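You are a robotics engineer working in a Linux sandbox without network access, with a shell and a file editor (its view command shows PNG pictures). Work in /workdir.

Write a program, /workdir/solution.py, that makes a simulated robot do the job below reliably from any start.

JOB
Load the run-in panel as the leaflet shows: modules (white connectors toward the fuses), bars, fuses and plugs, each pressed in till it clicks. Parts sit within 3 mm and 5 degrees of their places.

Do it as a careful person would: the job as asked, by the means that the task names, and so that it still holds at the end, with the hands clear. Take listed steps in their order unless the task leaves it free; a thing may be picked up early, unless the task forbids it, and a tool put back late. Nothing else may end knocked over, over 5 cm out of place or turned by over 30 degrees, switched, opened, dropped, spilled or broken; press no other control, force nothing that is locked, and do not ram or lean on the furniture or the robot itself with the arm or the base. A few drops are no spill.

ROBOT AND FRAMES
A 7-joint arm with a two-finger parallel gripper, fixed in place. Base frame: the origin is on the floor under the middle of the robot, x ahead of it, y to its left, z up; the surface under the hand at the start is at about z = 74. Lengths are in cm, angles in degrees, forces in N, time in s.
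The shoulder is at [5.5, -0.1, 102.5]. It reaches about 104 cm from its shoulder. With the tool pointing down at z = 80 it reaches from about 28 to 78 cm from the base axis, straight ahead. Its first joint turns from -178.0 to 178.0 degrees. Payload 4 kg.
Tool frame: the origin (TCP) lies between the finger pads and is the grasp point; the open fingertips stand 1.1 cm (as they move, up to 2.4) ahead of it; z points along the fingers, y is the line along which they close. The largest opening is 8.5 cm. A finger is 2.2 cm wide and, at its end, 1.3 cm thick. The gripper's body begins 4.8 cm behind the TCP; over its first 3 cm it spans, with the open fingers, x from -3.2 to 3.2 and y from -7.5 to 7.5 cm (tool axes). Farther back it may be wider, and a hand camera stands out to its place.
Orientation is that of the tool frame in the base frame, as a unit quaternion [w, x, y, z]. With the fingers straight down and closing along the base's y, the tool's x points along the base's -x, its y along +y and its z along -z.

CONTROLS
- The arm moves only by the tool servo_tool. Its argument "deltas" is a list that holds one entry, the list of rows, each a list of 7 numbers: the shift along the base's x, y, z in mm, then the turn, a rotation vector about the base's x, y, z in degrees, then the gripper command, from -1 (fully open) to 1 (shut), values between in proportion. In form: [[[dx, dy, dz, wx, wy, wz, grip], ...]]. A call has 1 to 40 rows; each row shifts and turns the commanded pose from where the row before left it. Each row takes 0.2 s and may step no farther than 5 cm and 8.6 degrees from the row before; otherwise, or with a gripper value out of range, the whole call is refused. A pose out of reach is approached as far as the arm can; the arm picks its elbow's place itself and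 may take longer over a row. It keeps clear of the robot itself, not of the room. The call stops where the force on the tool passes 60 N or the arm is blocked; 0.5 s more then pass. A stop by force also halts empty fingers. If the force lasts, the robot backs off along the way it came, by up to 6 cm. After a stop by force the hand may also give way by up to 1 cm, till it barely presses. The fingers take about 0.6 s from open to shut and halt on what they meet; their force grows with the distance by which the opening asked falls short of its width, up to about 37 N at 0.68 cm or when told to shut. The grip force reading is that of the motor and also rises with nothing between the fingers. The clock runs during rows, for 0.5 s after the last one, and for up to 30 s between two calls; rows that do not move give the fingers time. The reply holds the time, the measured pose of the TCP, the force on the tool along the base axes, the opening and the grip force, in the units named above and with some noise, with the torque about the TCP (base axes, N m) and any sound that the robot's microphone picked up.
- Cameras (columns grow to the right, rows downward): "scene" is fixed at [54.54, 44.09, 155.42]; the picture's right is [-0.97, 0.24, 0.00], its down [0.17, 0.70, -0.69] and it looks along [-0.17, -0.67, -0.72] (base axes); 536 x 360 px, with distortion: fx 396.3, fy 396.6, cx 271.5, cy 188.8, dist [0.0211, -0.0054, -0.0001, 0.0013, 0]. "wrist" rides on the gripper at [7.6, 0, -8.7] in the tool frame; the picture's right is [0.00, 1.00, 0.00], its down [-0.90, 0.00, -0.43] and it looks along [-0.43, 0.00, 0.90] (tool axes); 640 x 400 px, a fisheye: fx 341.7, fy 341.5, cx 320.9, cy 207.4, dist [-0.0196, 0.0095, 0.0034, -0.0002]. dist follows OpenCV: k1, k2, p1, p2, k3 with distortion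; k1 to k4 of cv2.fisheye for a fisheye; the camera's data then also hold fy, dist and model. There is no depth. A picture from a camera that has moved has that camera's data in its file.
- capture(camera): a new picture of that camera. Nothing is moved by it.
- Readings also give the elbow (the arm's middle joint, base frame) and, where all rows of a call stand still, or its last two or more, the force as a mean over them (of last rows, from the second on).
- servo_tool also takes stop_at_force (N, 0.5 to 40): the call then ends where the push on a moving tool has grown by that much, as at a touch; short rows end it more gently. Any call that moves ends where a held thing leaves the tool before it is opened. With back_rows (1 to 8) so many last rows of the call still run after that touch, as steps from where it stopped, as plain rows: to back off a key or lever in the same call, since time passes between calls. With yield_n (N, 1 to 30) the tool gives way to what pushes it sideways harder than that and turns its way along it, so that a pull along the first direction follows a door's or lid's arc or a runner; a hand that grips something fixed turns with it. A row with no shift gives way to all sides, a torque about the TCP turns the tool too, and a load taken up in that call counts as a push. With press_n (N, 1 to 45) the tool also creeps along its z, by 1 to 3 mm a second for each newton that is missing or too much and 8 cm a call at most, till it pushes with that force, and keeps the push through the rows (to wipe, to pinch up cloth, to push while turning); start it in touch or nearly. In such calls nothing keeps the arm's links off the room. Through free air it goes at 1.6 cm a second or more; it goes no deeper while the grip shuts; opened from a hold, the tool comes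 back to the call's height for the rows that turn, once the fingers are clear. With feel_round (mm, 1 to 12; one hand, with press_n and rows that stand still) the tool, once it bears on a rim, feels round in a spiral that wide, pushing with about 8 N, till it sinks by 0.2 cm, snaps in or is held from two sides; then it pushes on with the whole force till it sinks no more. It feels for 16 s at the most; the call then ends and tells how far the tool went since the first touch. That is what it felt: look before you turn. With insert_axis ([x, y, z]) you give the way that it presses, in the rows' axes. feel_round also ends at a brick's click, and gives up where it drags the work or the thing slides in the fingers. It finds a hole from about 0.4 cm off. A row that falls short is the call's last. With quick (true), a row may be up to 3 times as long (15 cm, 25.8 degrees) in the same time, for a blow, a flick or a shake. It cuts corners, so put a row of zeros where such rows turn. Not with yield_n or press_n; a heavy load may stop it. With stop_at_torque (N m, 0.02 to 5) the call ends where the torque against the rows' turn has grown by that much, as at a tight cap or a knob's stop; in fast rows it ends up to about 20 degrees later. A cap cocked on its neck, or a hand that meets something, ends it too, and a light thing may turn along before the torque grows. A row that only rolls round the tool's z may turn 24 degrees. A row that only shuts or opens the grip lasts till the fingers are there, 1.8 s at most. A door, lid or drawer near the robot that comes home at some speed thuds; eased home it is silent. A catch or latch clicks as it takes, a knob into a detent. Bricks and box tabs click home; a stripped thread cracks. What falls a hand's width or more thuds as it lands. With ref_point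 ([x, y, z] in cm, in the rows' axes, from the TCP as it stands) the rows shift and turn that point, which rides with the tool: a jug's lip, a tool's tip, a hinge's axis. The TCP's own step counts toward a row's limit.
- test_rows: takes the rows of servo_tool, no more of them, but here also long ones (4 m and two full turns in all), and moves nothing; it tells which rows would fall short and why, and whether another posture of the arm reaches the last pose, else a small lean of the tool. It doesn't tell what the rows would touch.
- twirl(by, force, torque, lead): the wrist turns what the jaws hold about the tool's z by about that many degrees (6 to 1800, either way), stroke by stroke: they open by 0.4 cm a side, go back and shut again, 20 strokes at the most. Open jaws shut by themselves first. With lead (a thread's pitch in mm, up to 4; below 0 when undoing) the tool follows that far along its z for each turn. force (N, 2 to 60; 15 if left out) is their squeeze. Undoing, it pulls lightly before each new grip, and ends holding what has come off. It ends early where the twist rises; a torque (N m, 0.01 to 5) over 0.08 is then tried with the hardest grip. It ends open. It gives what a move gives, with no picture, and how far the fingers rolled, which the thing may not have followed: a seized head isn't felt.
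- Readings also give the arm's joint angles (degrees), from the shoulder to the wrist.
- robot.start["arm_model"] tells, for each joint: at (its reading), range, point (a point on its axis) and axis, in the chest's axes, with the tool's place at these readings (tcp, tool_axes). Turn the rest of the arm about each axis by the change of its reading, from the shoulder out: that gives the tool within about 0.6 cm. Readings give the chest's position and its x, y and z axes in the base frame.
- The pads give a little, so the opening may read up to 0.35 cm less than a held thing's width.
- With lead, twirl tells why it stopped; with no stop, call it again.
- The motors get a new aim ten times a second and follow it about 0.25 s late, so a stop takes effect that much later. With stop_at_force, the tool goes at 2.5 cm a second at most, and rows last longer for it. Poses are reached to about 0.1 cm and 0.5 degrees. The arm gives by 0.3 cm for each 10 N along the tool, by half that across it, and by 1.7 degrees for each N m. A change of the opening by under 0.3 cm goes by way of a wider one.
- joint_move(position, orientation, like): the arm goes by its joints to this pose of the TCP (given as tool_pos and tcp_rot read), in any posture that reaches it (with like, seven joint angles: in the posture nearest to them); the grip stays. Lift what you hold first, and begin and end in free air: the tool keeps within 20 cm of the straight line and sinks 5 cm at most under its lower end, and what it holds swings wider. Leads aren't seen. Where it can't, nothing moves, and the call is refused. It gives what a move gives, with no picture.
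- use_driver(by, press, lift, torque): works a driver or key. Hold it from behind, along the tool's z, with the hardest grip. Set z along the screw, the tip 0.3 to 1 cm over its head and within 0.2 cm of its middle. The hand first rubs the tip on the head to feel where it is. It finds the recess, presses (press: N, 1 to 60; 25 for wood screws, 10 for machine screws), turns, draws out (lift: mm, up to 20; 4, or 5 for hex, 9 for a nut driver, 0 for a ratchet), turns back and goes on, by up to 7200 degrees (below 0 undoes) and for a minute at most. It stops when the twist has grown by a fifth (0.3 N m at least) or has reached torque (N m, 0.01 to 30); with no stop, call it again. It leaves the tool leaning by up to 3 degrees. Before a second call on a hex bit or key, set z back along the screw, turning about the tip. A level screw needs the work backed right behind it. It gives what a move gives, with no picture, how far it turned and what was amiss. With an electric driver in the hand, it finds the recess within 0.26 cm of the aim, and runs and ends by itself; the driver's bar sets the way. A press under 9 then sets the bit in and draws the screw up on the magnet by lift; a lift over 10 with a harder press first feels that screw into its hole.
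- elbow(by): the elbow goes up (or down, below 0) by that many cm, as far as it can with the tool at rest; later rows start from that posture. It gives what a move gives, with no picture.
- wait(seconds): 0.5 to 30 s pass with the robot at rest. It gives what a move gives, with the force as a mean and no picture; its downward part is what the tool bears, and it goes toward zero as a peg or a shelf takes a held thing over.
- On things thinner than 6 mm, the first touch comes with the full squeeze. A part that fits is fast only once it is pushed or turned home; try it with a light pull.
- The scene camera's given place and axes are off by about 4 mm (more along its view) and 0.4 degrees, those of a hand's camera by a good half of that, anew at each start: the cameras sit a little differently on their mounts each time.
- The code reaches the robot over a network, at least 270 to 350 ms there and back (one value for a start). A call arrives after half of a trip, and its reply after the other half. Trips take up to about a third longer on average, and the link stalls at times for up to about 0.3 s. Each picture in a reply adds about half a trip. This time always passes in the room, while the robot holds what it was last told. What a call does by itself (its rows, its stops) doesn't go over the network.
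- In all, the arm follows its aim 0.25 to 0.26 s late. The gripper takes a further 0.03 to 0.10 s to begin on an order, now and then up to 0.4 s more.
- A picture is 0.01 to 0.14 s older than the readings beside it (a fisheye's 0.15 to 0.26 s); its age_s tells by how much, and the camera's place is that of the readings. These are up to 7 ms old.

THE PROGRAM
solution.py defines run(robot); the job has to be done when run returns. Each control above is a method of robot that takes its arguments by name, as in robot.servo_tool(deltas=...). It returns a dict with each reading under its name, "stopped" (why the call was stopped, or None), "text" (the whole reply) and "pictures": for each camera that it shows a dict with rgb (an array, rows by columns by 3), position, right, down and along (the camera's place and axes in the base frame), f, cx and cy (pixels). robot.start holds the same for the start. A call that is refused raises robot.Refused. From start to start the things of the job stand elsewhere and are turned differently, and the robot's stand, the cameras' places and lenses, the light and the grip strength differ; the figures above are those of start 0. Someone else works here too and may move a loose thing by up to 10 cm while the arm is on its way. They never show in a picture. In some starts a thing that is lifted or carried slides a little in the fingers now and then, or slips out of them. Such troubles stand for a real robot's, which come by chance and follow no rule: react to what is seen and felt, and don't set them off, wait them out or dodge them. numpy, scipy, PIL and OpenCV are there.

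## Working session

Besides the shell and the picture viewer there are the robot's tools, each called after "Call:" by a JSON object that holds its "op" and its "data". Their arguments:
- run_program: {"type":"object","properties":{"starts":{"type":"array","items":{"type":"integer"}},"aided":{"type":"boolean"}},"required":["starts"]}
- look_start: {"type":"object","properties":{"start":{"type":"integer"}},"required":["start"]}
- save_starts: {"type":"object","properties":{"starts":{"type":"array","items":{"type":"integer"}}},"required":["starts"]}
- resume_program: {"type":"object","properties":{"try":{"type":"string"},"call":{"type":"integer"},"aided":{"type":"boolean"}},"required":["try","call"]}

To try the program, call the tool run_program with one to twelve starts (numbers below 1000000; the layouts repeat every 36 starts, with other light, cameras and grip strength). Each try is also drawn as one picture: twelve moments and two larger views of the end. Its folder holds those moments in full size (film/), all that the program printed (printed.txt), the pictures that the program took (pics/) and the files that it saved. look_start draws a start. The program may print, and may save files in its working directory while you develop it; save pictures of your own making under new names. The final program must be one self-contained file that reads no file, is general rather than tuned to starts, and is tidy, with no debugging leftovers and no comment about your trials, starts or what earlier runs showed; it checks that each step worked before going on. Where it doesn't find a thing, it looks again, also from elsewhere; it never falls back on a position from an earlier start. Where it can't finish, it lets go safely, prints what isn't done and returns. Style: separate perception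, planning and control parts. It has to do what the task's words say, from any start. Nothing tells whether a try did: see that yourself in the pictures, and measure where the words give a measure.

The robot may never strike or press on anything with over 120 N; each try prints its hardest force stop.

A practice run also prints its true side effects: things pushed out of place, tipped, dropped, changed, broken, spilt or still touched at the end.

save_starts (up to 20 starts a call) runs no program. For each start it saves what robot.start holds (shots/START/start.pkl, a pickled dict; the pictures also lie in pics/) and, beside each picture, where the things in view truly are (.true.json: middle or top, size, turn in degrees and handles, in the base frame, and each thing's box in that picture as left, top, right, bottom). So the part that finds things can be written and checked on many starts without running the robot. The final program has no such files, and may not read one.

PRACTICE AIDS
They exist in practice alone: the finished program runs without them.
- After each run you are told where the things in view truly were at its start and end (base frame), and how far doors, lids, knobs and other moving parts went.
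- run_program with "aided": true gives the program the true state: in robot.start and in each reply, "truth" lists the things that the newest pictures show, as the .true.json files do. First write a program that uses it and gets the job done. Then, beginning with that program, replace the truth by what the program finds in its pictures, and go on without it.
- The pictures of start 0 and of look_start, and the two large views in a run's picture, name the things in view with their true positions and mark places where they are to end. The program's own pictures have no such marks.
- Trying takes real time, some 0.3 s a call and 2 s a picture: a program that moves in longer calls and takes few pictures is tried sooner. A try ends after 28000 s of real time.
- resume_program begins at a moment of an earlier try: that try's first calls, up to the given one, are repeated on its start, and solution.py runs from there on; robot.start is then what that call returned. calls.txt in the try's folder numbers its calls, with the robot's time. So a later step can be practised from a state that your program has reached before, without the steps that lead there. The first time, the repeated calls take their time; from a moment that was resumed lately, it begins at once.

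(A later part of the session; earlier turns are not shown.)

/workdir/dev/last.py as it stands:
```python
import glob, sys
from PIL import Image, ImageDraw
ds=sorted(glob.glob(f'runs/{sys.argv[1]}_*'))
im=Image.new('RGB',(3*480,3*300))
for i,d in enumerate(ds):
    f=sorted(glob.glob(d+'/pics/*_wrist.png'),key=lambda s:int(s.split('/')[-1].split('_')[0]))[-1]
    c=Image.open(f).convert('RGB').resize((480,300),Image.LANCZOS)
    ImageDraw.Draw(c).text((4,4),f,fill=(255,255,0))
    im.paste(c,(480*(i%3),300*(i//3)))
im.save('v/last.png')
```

View /workdir/v/zoom.png

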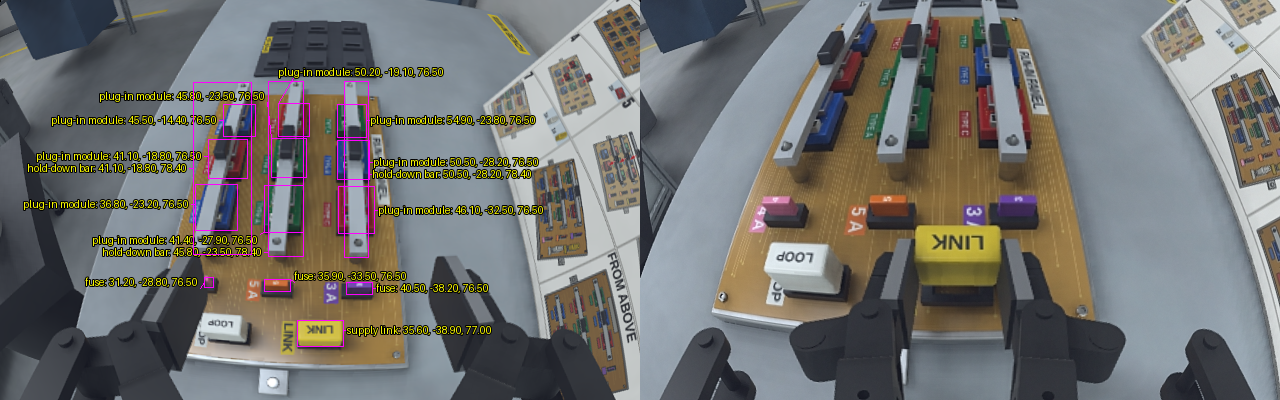

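Call:
{"op": "run_program", "data": {"starts": [200,201,202,203,204,205,206,208,212]}}

```text
start 200: the program ran to its end; ended at 1285 s after 568 calls; force stops 0; side effects: none; picture: runs/021_start200/film.png
truly, at the start (base frame, cm): plug-in module middle [65.9, -25.2, 74.8], turned -170.0 degrees; plug-in module middle [85.5, -3.0, 74.8], turned -39.0 degrees; plug-in module middle [54.5, 0.1, 74.8], turned -43.0 degrees; plug-in module middle [76.1, 7.2, 74.8], turned 121.0 degrees; plug-in module middle [66.4, 16.6, 74.8], turned 172.0 degrees; plug-in module middle [82.2, -26.7, 74.8], turned 137.0 degrees; plug-in module middle [47.6, -5.4, 75.4], turned 98.0 degrees; plug-in module middle [52.8, -11.3, 75.6], turned 65.0 degrees; plug-in module middle [29.0, -19.9, 74.8], turned 171.0 degrees; hold-down bar middle [18.2, -31.9, 75.9], turned 22.0 degrees; hold-down bar middle [17.8, -46.9, 76.2], turned -130.0 degrees; hold-down bar middle [11.8, -65.1, 75.0], turned 136.0 degrees; fuse middle [15.2, -62.1, 74.3], turned -92.0 degrees; fuse middle [56.3, -40.6, 74.3], turned -161.0 degrees; fuse middle [37.2, -56.1, 74.3], turned 156.0 degrees; supply link middle [42.0, -47.0, 75.5], turned -10.0 degrees
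truly, at the end (base frame, cm): plug-in module middle [45.8, -23.5, 76.5], turned -135.0 degrees; plug-in module middle [54.9, -23.8, 76.5], turned -135.0 degrees; plug-in module middle [41.4, -27.9, 76.5], turned -135.0 degrees; plug-in module middle [45.5, -14.4, 76.5], turned -135.0 degrees; plug-in module middle [50.5, -28.1, 76.5], turned -135.0 degrees; plug-in module middle [36.8, -23.2, 76.5], turned -135.0 degrees; plug-in module middle [50.2, -19.1, 76.5], turned -135.0 degrees; plug-in module middle [41.2, -18.8, 76.5], turned -135.0 degrees; plug-in module middle [46.1, -32.5, 76.5], turned -135.0 degrees; hold-down bar middle [41.2, -18.8, 78.4], turned -135.0 degrees; hold-down bar middle [50.5, -28.1, 78.4], turned -135.0 degrees; hold-down bar middle [45.8, -23.5, 78.4], turned -135.0 degrees; fuse middle [40.5, -38.1, 76.5], turned 45.0 degrees; fuse middle [35.9, -33.5, 76.5], turned 45.0 degrees; fuse middle [31.2, -28.8, 76.5], turned 45.0 degrees; supply link middle [35.6, -38.8, 77.0], turned 45.0 degrees
blue module: it slipped out of the fingers; trying again
pink fuse: it slipped out of the fingers; trying again
purple fuse: it slipped out of the fingers; trying again
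The panel is loaded.

start 201: the program ran to its end; ended at 2022 s after 854 calls; force stops 0; side effects: none; picture: runs/021_start201/film.png
truly, at the start (base frame, cm): plug-in module middle [63.7, -10.4, 75.7], turned -26.0 degrees; plug-in module middle [42.8, -12.6, 75.1], turned -94.0 degrees; plug-in module middle [39.7, -52.3, 74.8], turned -29.0 degrees; plug-in module middle [74.0, -25.1, 74.8], turned -21.0 degrees; plug-in module middle [65.6, -27.2, 74.8], turned -91.0 degrees; plug-in module middle [61.5, -32.3, 74.8], turned -33.0 degrees; plug-in module middle [66.6, 10.4, 74.8], turned -147.0 degrees; plug-in module middle [54.3, -34.4, 74.8], turned 3.0 degrees; plug-in module middle [29.7, -17.3, 74.8], turned 105.0 degrees; hold-down bar middle [14.5, -71.6, 76.4], turned 68.0 degrees; hold-down bar middle [11.3, -55.9, 76.2], turned 40.0 degrees; hold-down bar middle [13.3, -36.2, 75.0], turned 38.0 degrees; fuse middle [25.8, -60.7, 74.9], turned 130.0 degrees; fuse middle [23.8, -51.4, 74.3], turned 96.0 degrees; supply link middle [9.5, -63.5, 75.5], turned -137.0 degrees; loopback plug middle [34.7, -57.9, 75.5], turned -165.0 degrees
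truly, at the end (base frame, cm): plug-in module middle [38.7, -30.5, 76.5], turned -135.0 degrees; plug-in module middle [34.4, -34.9, 76.5], turned -135.0 degrees; plug-in module middle [47.8, -30.8, 76.5], turned -135.0 degrees; plug-in module middle [38.5, -21.5, 76.5], turned -135.0 degrees; plug-in module middle [43.4, -35.2, 76.5], turned -135.0 degrees; plug-in module middle [29.7, -30.3, 76.5], turned -135.0 degrees; plug-in module middle [39.0, -39.6, 76.5], turned -135.0 degrees; plug-in module middle [43.1, -26.2, 76.5], turned -135.0 degrees; plug-in module middle [34.1, -25.9, 76.5], turned -135.0 degrees; hold-down bar middle [34.1, -25.9, 78.4], turned -135.0 degrees; hold-down bar middle [43.4, -35.2, 78.4], turned 45.0 degrees; hold-down bar middle [38.7, -30.5, 78.4], turned 45.0 degrees; fuse middle [33.5, -45.2, 76.5], turned 45.0 degrees; fuse middle [28.8, -40.5, 76.5], turned 45.0 degrees; fuse middle [24.1, -35.9, 76.5], turned 45.0 degrees; supply link middle [28.5, -45.9, 77.0], turned -135.0 degrees
green module: it slipped out of the fingers; trying again
green module: it slipped out of the fingers; trying again
blue module: it slipped out of the fingers; trying again
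blue module: it slipped out of the fingers; trying again
blue module: it slipped out of the fingers; trying again
red module: it slipped out of the fingers; trying again
bar: it doesn't go in; trying again
white plug: there is no way to take it; trying again
white plug: there is no way to take it; trying again
The panel is loaded.

start 202: the program ran to its end; ended at 1470 s after 597 calls; force stops 0; side effects: none; picture: runs/021_start202/film.png
truly, at the start (base frame, cm): plug-in module middle [57.8, -43.5, 74.8], turned 174.0 degrees; plug-in module middle [37.0, -17.0, 74.8], turned 56.0 degrees; plug-in module middle [55.8, -26.6, 75.3], turned 53.0 degrees; plug-in module middle [76.4, -34.4, 74.8], turned 34.0 degrees; plug-in module middle [43.2, -11.8, 74.8], turned -79.0 degrees; plug-in module middle [51.4, -49.1, 74.8], turned 62.0 degrees; plug-in module middle [53.4, -2.1, 74.8], turned -47.0 degrees; plug-in module middle [84.2, -25.7, 74.8], turned 32.0 degrees; plug-in module middle [66.3, -4.5, 75.7], turned 64.0 degrees; hold-down bar middle [14.2, -42.8, 75.7], turned -150.0 degrees; hold-down bar middle [10.7, -69.0, 76.0], turned 54.0 degrees; hold-down bar middle [24.5, -83.2, 75.0], turned -144.0 degrees; fuse middle [23.6, -48.7, 74.3], turned 77.0 degrees; fuse middle [48.6, -46.2, 74.3], turned 101.0 degrees; fuse middle [19.1, -77.7, 74.5], turned -31.0 degrees; supply link middle [26.6, -52.1, 75.5], turned 41.0 degrees
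truly, at the end (base frame, cm): plug-in module middle [37.9, -38.5, 76.5], turned -135.0 degrees; plug-in module middle [42.3, -34.1, 76.5], turned -135.0 degrees; plug-in module middle [51.3, -34.4, 76.5], turned -135.0 degrees; plug-in module middle [33.2, -33.8, 76.5], turned -135.0 degrees; plug-in module middle [42.0, -25.0, 76.5], turned -135.0 degrees; plug-in module middle [47.0, -38.7, 76.5], turned -135.0 degrees; plug-in module middle [46.7, -29.7, 76.5], turned -135.0 degrees; plug-in module middle [37.6, -29.4, 76.5], turned -135.0 degrees; plug-in module middle [42.6, -43.1, 76.5], turned -135.0 degrees; hold-down bar middle [42.3, -34.1, 78.4], turned 45.0 degrees; hold-down bar middle [47.0, -38.7, 78.4], turned 45.0 degrees; hold-down bar middle [37.6, -29.4, 78.4], turned 45.0 degrees; fuse middle [37.0, -48.7, 76.5], turned 45.0 degrees; fuse middle [32.3, -44.1, 76.5], turned -135.0 degrees; fuse middle [27.7, -39.4, 76.5], turned 45.0 degrees; supply link middle [32.0, -49.4, 77.0], turned 45.0 degrees
bar: the fingers didn't close on it as they should; trying again
bar: it slipped out of the fingers; trying again
bar: it slipped out of the fingers; trying again
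bar: the fingers met something on their way down; trying again
The panel is loaded.

start 203: the program ran to its end; ended at 1019 s after 461 calls; force stops 0; side effects: none; picture: runs/021_start203/film.png
truly, at the start (base frame, cm): plug-in module middle [29.6, 37.6, 74.8], turned -5.0 degrees; plug-in module middle [24.2, 16.7, 74.8], turned -67.0 degrees; plug-in module middle [23.2, 2.4, 74.8], turned 178.0 degrees; plug-in module middle [40.5, 44.1, 74.8], turned 67.0 degrees; plug-in module middle [57.6, 28.6, 74.8], turned -134.0 degrees; plug-in module middle [43.7, 15.9, 75.1], turned -159.0 degrees; plug-in module middle [57.9, 15.8, 74.8], turned 99.0 degrees; plug-in module middle [23.6, 26.5, 74.8], turned -57.0 degrees; plug-in module middle [51.6, 42.9, 74.8], turned -20.0 degrees; hold-down bar middle [27.5, -42.6, 75.0], turned -66.0 degrees; hold-down bar middle [36.6, -32.5, 76.2], turned -89.0 degrees; hold-down bar middle [41.4, -36.3, 76.2], turned -86.0 degrees; fuse middle [22.3, -25.1, 74.3], turned 101.0 degrees; fuse middle [55.5, -9.6, 74.3], turned 78.0 degrees; fuse middle [46.1, -53.2, 74.3], turned 1.0 degrees; supply link middle [54.5, 0.1, 75.5], turned -97.0 degrees
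truly, at the end (base frame, cm): plug-in module middle [45.6, 7.0, 76.5], turned -90.0 degrees; plug-in module middle [39.0, -5.4, 76.5], turned -90.0 degrees; plug-in module middle [39.0, 0.8, 76.5], turned -90.0 degrees; plug-in module middle [45.6, 0.8, 76.5], turned -90.0 degrees; plug-in module middle [32.4, 7.0, 76.5], turned -90.0 degrees; plug-in module middle [32.4, -5.4, 76.5], turned -90.0 degrees; plug-in module middle [45.6, -5.4, 76.5], turned -90.0 degrees; plug-in module middle [39.0, 7.0, 76.5], turned -90.0 degrees; plug-in module middle [32.4, 0.8, 76.5], turned -90.0 degrees; hold-down bar middle [32.4, 0.8, 78.4], turned -90.0 degrees; hold-down bar middle [45.6, 0.8, 78.4], turned -90.0 degrees; hold-down bar middle [39.0, 0.8, 78.4], turned 90.0 degrees; fuse middle [45.6, -13.3, 76.5], turned 90.0 degrees; fuse middle [39.0, -13.3, 76.5], turned 90.0 degrees; fuse middle [32.4, -13.3, 76.5], turned 90.0 degrees; supply link middle [42.6, -17.2, 77.0], turned -90.0 degrees
The panel is loaded.

start 204: the program ran to its end; ended at 1321 s after 576 calls; force stops 0; side effects: none; picture: runs/021_start204/film.png
truly, at the start (base frame, cm): plug-in module middle [74.7, -11.2, 75.3], turned -10.0 degrees; plug-in module middle [50.1, -7.6, 74.8], turned -50.0 degrees; plug-in module middle [41.4, -12.4, 74.8], turned -49.0 degrees; plug-in module middle [75.5, -29.5, 74.8], turned -39.0 degrees; plug-in module middle [81.9, -21.3, 74.8], turned -38.0 degrees; plug-in module middle [55.3, -19.4, 75.6], turned -169.0 degrees; plug-in module middle [57.2, -35.7, 75.5], turned -6.0 degrees; plug-in module middle [57.4, -48.9, 74.8], turned -106.0 degrees; plug-in module middle [32.8, -25.2, 75.2], turned -157.0 degrees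; hold-down bar middle [10.2, -57.0, 76.2], turned -140.0 degrees; hold-down bar middle [29.9, -73.3, 75.0], turned -146.0 degrees; hold-down bar middle [22.6, -64.0, 74.7], turned -132.0 degrees; fuse middle [10.3, -64.5, 74.7], turned 133.0 degrees; fuse middle [17.9, -33.9, 74.3], turned 6.0 degrees; fuse middle [2.6, -70.0, 74.3], turned -159.0 degrees; supply link middle [7.7, -51.2, 75.5], turned -144.0 degrees
truly, at the end (base frame, cm): plug-in module middle [51.3, -34.4, 76.5], turned -135.0 degrees; plug-in module middle [37.9, -38.5, 76.5], turned -135.0 degrees; plug-in module middle [42.3, -34.1, 76.5], turned -135.0 degrees; plug-in module middle [46.9, -38.8, 76.5], turned -135.0 degrees; plug-in module middle [33.2, -33.8, 76.5], turned -135.0 degrees; plug-in module middle [42.0, -25.0, 76.5], turned -135.0 degrees; plug-in module middle [46.7, -29.7, 76.5], turned -135.0 degrees; plug-in module middle [42.6, -43.1, 76.5], turned -135.0 degrees; plug-in module middle [37.6, -29.4, 76.5], turned -135.0 degrees; hold-down bar middle [46.9, -38.8, 78.4], turned -135.0 degrees; hold-down bar middle [37.6, -29.4, 78.4], turned 45.0 degrees; hold-down bar middle [42.3, -34.1, 78.4], turned 45.0 degrees; fuse middle [37.0, -48.8, 76.5], turned 45.0 degrees; fuse middle [32.3, -44.1, 76.5], turned 45.0 degrees; fuse middle [27.6, -39.3, 76.5], turned 45.0 degrees; supply link middle [32.1, -49.4, 77.0], turned -136.0 degrees
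green module: it isn't held as it should be; trying again
red module: it slipped out of the fingers; trying again
The panel is loaded.

start 205: the program ran to its end; ended at 1151 s after 536 calls; force stops 0; side effects: none; picture: runs/021_start205/film.png
truly, at the start (base frame, cm): plug-in module middle [46.1, 5.7, 74.8], turned 175.0 degrees; plug-in module middle [67.8, -19.0, 74.8], turned 154.0 degrees; plug-in module middle [72.0, 1.4, 74.8], turned -179.0 degrees; plug-in module middle [42.4, -2.3, 74.8], turned 71.0 degrees; plug-in module middle [73.6, -25.0, 74.8], turned -57.0 degrees; plug-in module middle [58.2, -32.3, 74.8], turned -24.0 degrees; plug-in module middle [28.6, -10.7, 74.8], turned -169.0 degrees; plug-in module middle [51.0, -13.7, 75.1], turned -166.0 degrees; plug-in module middle [63.9, 14.1, 74.8], turned 160.0 degrees; hold-down bar middle [12.3, -42.6, 76.1], turned 47.0 degrees; hold-down bar middle [16.3, -23.6, 75.0], turned 62.0 degrees; hold-down bar middle [22.9, -72.9, 75.0], turned 53.0 degrees; fuse middle [2.8, -62.7, 74.3], turned 164.0 degrees; fuse middle [40.6, -40.8, 74.3], turned -39.0 degrees; fuse middle [53.8, -36.5, 74.3], turned 123.0 degrees; supply link middle [34.3, -58.0, 76.2], turned 101.0 degrees
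truly, at the end (base frame, cm): plug-in module middle [38.7, -23.5, 76.5], turned -135.0 degrees; plug-in module middle [47.8, -23.8, 76.5], turned -135.0 degrees; plug-in module middle [34.4, -27.9, 76.5], turned -135.0 degrees; plug-in module middle [43.4, -28.2, 76.5], turned -135.0 degrees; plug-in module middle [38.5, -14.4, 76.5], turned -135.0 degrees; plug-in module middle [29.7, -23.2, 76.5], turned -135.0 degrees; plug-in module middle [43.1, -19.1, 76.5], turned -135.0 degrees; plug-in module middle [34.1, -18.8, 76.5], turned -135.0 degrees; plug-in module middle [39.0, -32.5, 76.5], turned -135.0 degrees; hold-down bar middle [43.4, -28.2, 78.4], turned 45.0 degrees; hold-down bar middle [38.7, -23.5, 78.4], turned 45.0 degrees; hold-down bar middle [34.1, -18.8, 78.4], turned 45.0 degrees; fuse middle [33.5, -38.1, 76.5], turned 45.0 degrees; fuse middle [28.8, -33.4, 76.5], turned 45.0 degrees; fuse middle [24.1, -28.8, 76.5], turned -135.0 degrees; supply link middle [28.5, -38.8, 77.1], turned -135.0 degrees
red module: it slipped out of the fingers; trying again
pink fuse: it slipped out of the fingers; trying again
The panel is loaded.

start 206: the program ran to its end; ended at 1170 s after 501 calls; force stops 0; side effects: none; picture: runs/021_start206/film.png
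truly, at the start (base frame, cm): plug-in module middle [65.4, -25.8, 74.8], turned -161.0 degrees; plug-in module middle [72.6, -19.4, 74.8], turned -80.0 degrees; plug-in module middle [62.5, 12.3, 74.8], turned -60.0 degrees; plug-in module middle [71.4, 7.9, 74.8], turned -139.0 degrees; plug-in module middle [55.9, 5.0, 74.8], turned -24.0 degrees; plug-in module middle [49.8, -14.1, 75.4], turned -19.0 degrees; plug-in module middle [84.9, -16.2, 74.8], turned 163.0 degrees; plug-in module middle [55.2, -37.5, 74.8], turned -142.0 degrees; plug-in module middle [49.4, -4.0, 74.8], turned -153.0 degrees; hold-down bar middle [9.3, -50.0, 76.2], turned -132.0 degrees; hold-down bar middle [9.0, -41.8, 75.0], turned 44.0 degrees; hold-down bar middle [6.8, -65.0, 75.9], turned 39.0 degrees; fuse middle [41.5, -63.4, 74.3], turned -138.0 degrees; fuse middle [47.2, -43.7, 74.3], turned 145.0 degrees; fuse middle [12.2, -32.3, 74.3], turned -80.0 degrees; supply link middle [11.5, -74.0, 75.5], turned 146.0 degrees
truly, at the end (base frame, cm): plug-in module middle [42.3, -27.0, 76.5], turned -135.0 degrees; plug-in module middle [51.3, -27.3, 76.5], turned -135.0 degrees; plug-in module middle [37.9, -31.4, 76.5], turned -135.0 degrees; plug-in module middle [46.9, -31.7, 76.5], turned -135.0 degrees; plug-in module middle [42.0, -18.0, 76.5], turned -135.0 degrees; plug-in module middle [33.2, -26.7, 76.5], turned -136.0 degrees; plug-in module middle [37.6, -22.4, 76.5], turned -135.0 degrees; plug-in module middle [46.7, -22.6, 76.5], turned -135.0 degrees; plug-in module middle [42.6, -36.1, 76.5], turned -135.0 degrees; hold-down bar middle [42.3, -27.0, 78.4], turned -135.0 degrees; hold-down bar middle [46.9, -31.7, 78.4], turned -135.0 degrees; hold-down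 bar middle [37.6, -22.4, 78.4], turned -135.0 degrees; fuse middle [37.0, -41.7, 76.5], turned 45.0 degrees; fuse middle [32.3, -37.0, 76.4], turned 45.0 degrees; fuse middle [27.6, -32.3, 76.5], turned 45.0 degrees; supply link middle [32.0, -42.3, 77.1], turned -134.0 degrees
The panel is loaded.

start 208: the program ran to its end; ended at 1163 s after 514 calls; force stops 0; side effects: none; picture: runs/021_start208/film.png
truly, at the start (base frame, cm): plug-in module middle [50.7, -3.0, 74.8], turned 49.0 degrees; plug-in module middle [58.0, -34.0, 74.8], turned -130.0 degrees; plug-in module middle [76.2, -14.5, 74.8], turned 17.0 degrees; plug-in module middle [67.9, 5.0, 74.8], turned 162.0 degrees; plug-in module middle [63.5, -30.2, 74.8], turned 134.0 degrees; plug-in module middle [53.0, -40.1, 74.8], turned -84.0 degrees; plug-in module middle [58.7, 10.4, 74.8], turned -33.0 degrees; plug-in module middle [31.7, -13.1, 74.8], turned -141.0 degrees; plug-in module middle [44.8, -48.3, 74.8], turned 65.0 degrees; hold-down bar middle [16.4, -32.5, 75.0], turned 60.0 degrees; hold-down bar middle [4.9, -63.4, 76.0], turned -139.0 degrees; hold-down bar middle [7.8, -81.4, 75.0], turned -158.0 degrees; fuse middle [34.3, -55.0, 74.3], turned -98.0 degrees; fuse middle [39.8, -57.8, 74.3], turned 138.0 degrees; fuse middle [40.2, -64.6, 74.3], turned 102.0 degrees; supply link middle [2.4, -48.1, 75.5], turned -165.0 degrees
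truly, at the end (base frame, cm): plug-in module middle [34.4, -34.9, 76.5], turned -135.0 degrees; plug-in module middle [47.8, -30.8, 76.5], turned -135.0 degrees; plug-in module middle [38.7, -30.5, 76.5], turned -135.0 degrees; plug-in module middle [38.5, -21.5, 76.5], turned -135.0 degrees; plug-in module middle [29.7, -30.3, 76.5], turned -135.0 degrees; plug-in module middle [43.4, -35.2, 76.5], turned -135.0 degrees; plug-in module middle [43.1, -26.2, 76.5], turned -135.0 degrees; plug-in module middle [34.1, -25.9, 76.5], turned -135.0 degrees; plug-in module middle [39.0, -39.6, 76.5], turned -135.0 degrees; hold-down bar middle [38.7, -30.5, 78.4], turned 45.0 degrees; hold-down bar middle [43.4, -35.2, 78.4], turned 45.0 degrees; hold-down bar middle [34.1, -25.9, 78.4], turned 45.0 degrees; fuse middle [33.5, -45.2, 76.5], turned 45.0 degrees; fuse middle [28.8, -40.5, 76.5], turned 45.0 degrees; fuse middle [24.1, -35.9, 76.5], turned 45.0 degrees; supply link middle [28.5, -45.9, 77.0], turned 46.0 degrees
green module: it slipped out of the fingers; trying again
red module: it slipped out of the fingers; trying again
The panel is loaded.

start 212: the program ran to its end; ended at 1511 s after 615 calls; force stops 0; side effects: none; picture: runs/021_start212/film.png
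truly, at the start (base frame, cm): plug-in module middle [77.0, 10.3, 74.8], turned -60.0 degrees; plug-in module middle [83.2, -4.3, 75.1], turned -60.0 degrees; plug-in module middle [60.0, -20.0, 75.9], turned 53.0 degrees; plug-in module middle [49.3, -9.7, 75.2], turned -148.0 degrees; plug-in module middle [60.2, -34.5, 75.3], turned -39.0 degrees; plug-in module middle [80.5, -24.4, 74.8], turned -12.0 degrees; plug-in module middle [67.4, 2.2, 75.2], turned -26.0 degrees; plug-in module middle [68.1, -30.7, 74.8], turned 69.0 degrees; plug-in module middle [41.1, -14.5, 74.8], turned -64.0 degrees; hold-down bar middle [17.5, -49.3, 76.2], turned -135.0 degrees; hold-down bar middle [28.3, -45.8, 76.3], turned -139.0 degrees; hold-down bar middle [25.1, -63.9, 75.6], turned -40.0 degrees; fuse middle [57.2, -42.3, 74.3], turned -132.0 degrees; fuse middle [20.5, -35.0, 74.3], turned 105.0 degrees; fuse middle [30.0, -75.3, 74.3], turned 111.0 degrees; supply link middle [16.7, -69.3, 75.5], turned -86.0 degrees
truly, at the end (base frame, cm): plug-in module middle [45.0, -31.4, 76.5], turned -135.0 degrees; plug-in module middle [49.4, -27.0, 76.5], turned -135.0 degrees; plug-in module middle [58.4, -27.3, 76.5], turned -135.0 degrees; plug-in module middle [40.3, -26.7, 76.5], turned -135.0 degrees; plug-in module middle [54.0, -31.7, 76.5], turned -135.0 degrees; plug-in module middle [49.1, -18.0, 76.5], turned -135.0 degrees; plug-in module middle [53.7, -22.6, 76.5], turned -135.0 degrees; plug-in module middle [49.6, -36.1, 76.5], turned -135.0 degrees; plug-in module middle [44.7, -22.4, 76.5], turned -135.0 degrees; hold-down bar middle [54.0, -31.7, 78.4], turned -135.0 degrees; hold-down bar middle [49.4, -27.0, 78.4], turned -135.0 degrees; hold-down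 bar middle [44.7, -22.4, 78.4], turned -135.0 degrees; fuse middle [44.1, -41.7, 76.5], turned 45.0 degrees; fuse middle [39.4, -37.0, 76.5], turned 45.0 degrees; fuse middle [34.7, -32.3, 76.5], turned 45.0 degrees; supply link middle [39.1, -42.4, 77.0], turned 45.0 degrees
blue module: it doesn't go in; trying again
The panel is loaded.
```

```bash
cd /workdir; python3 dev/last.py 021
echo "slips: $(cat runs/0{18,19,20,21}_*/printed.txt | grep -c 'slipped') in $(grep -l slipped runs/0{18,19,20,21}_*/printed.txt | wc -l) tries"
cat runs/0{18,19,20,21}_*/printed.txt | sed 's/^[^:]*: //' | sort | uniq -c | sort -rn
grep -l "no way" runs/0{18,19,20,21}_*/printed.txt
md5sum solution.py runs/0{18,19,20,21}_*/solution.py | cut -c1-32 | sort | uniq -c
grep -n -i "truth\|open(\|/workdir\|debug\|trial \|TODO\|start [0-9]" solution.py; grep -n "print(" solution.py
```

```text
slips: 35 in 16 tries
     36 The panel is loaded.
     35 it slipped out of the fingers; trying again
      8 the fingers didn't close on it as they should; trying again
      4 there is no way to take it; trying again
      4 it doesn't go in; trying again
      2 the fingers met something on their way down; trying again
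      1 it isn't held as it should be; trying again
runs/019_start179/printed.txt
runs/020_start196/printed.txt
runs/021_start201/printed.txt
     37 6564916dafc1c497b9a6b9c87b469981
2214:                print(f"{loose[0].name}: {why}; trying again")
2237:        print(f"Stopped: {trouble}")
2240:    print("Not done: " + ", ".join(missing) if missing else "The panel is loaded.")
```

View /workdir/v/last.png

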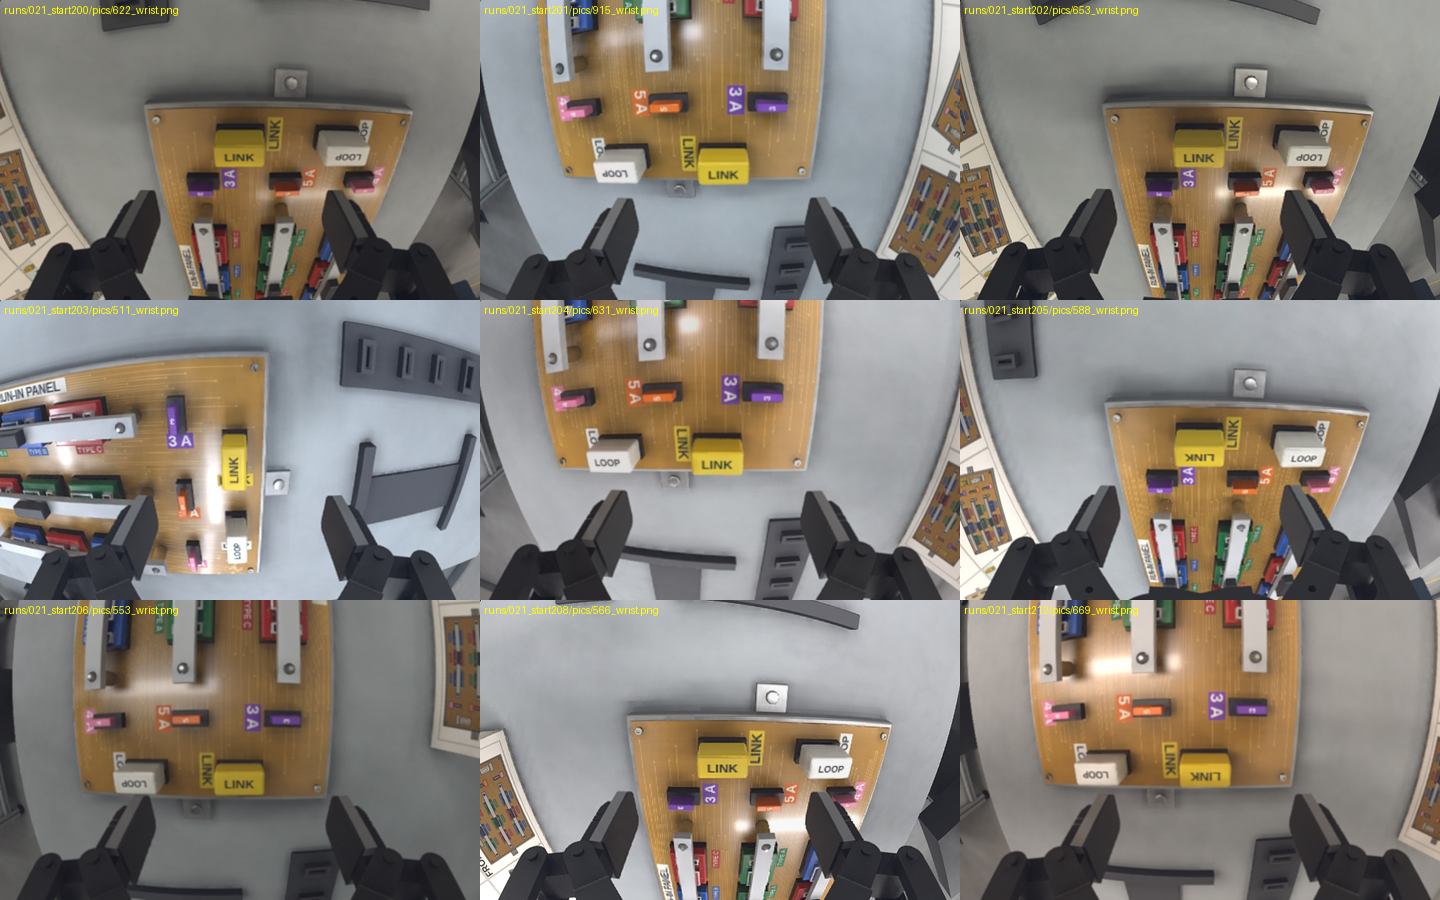

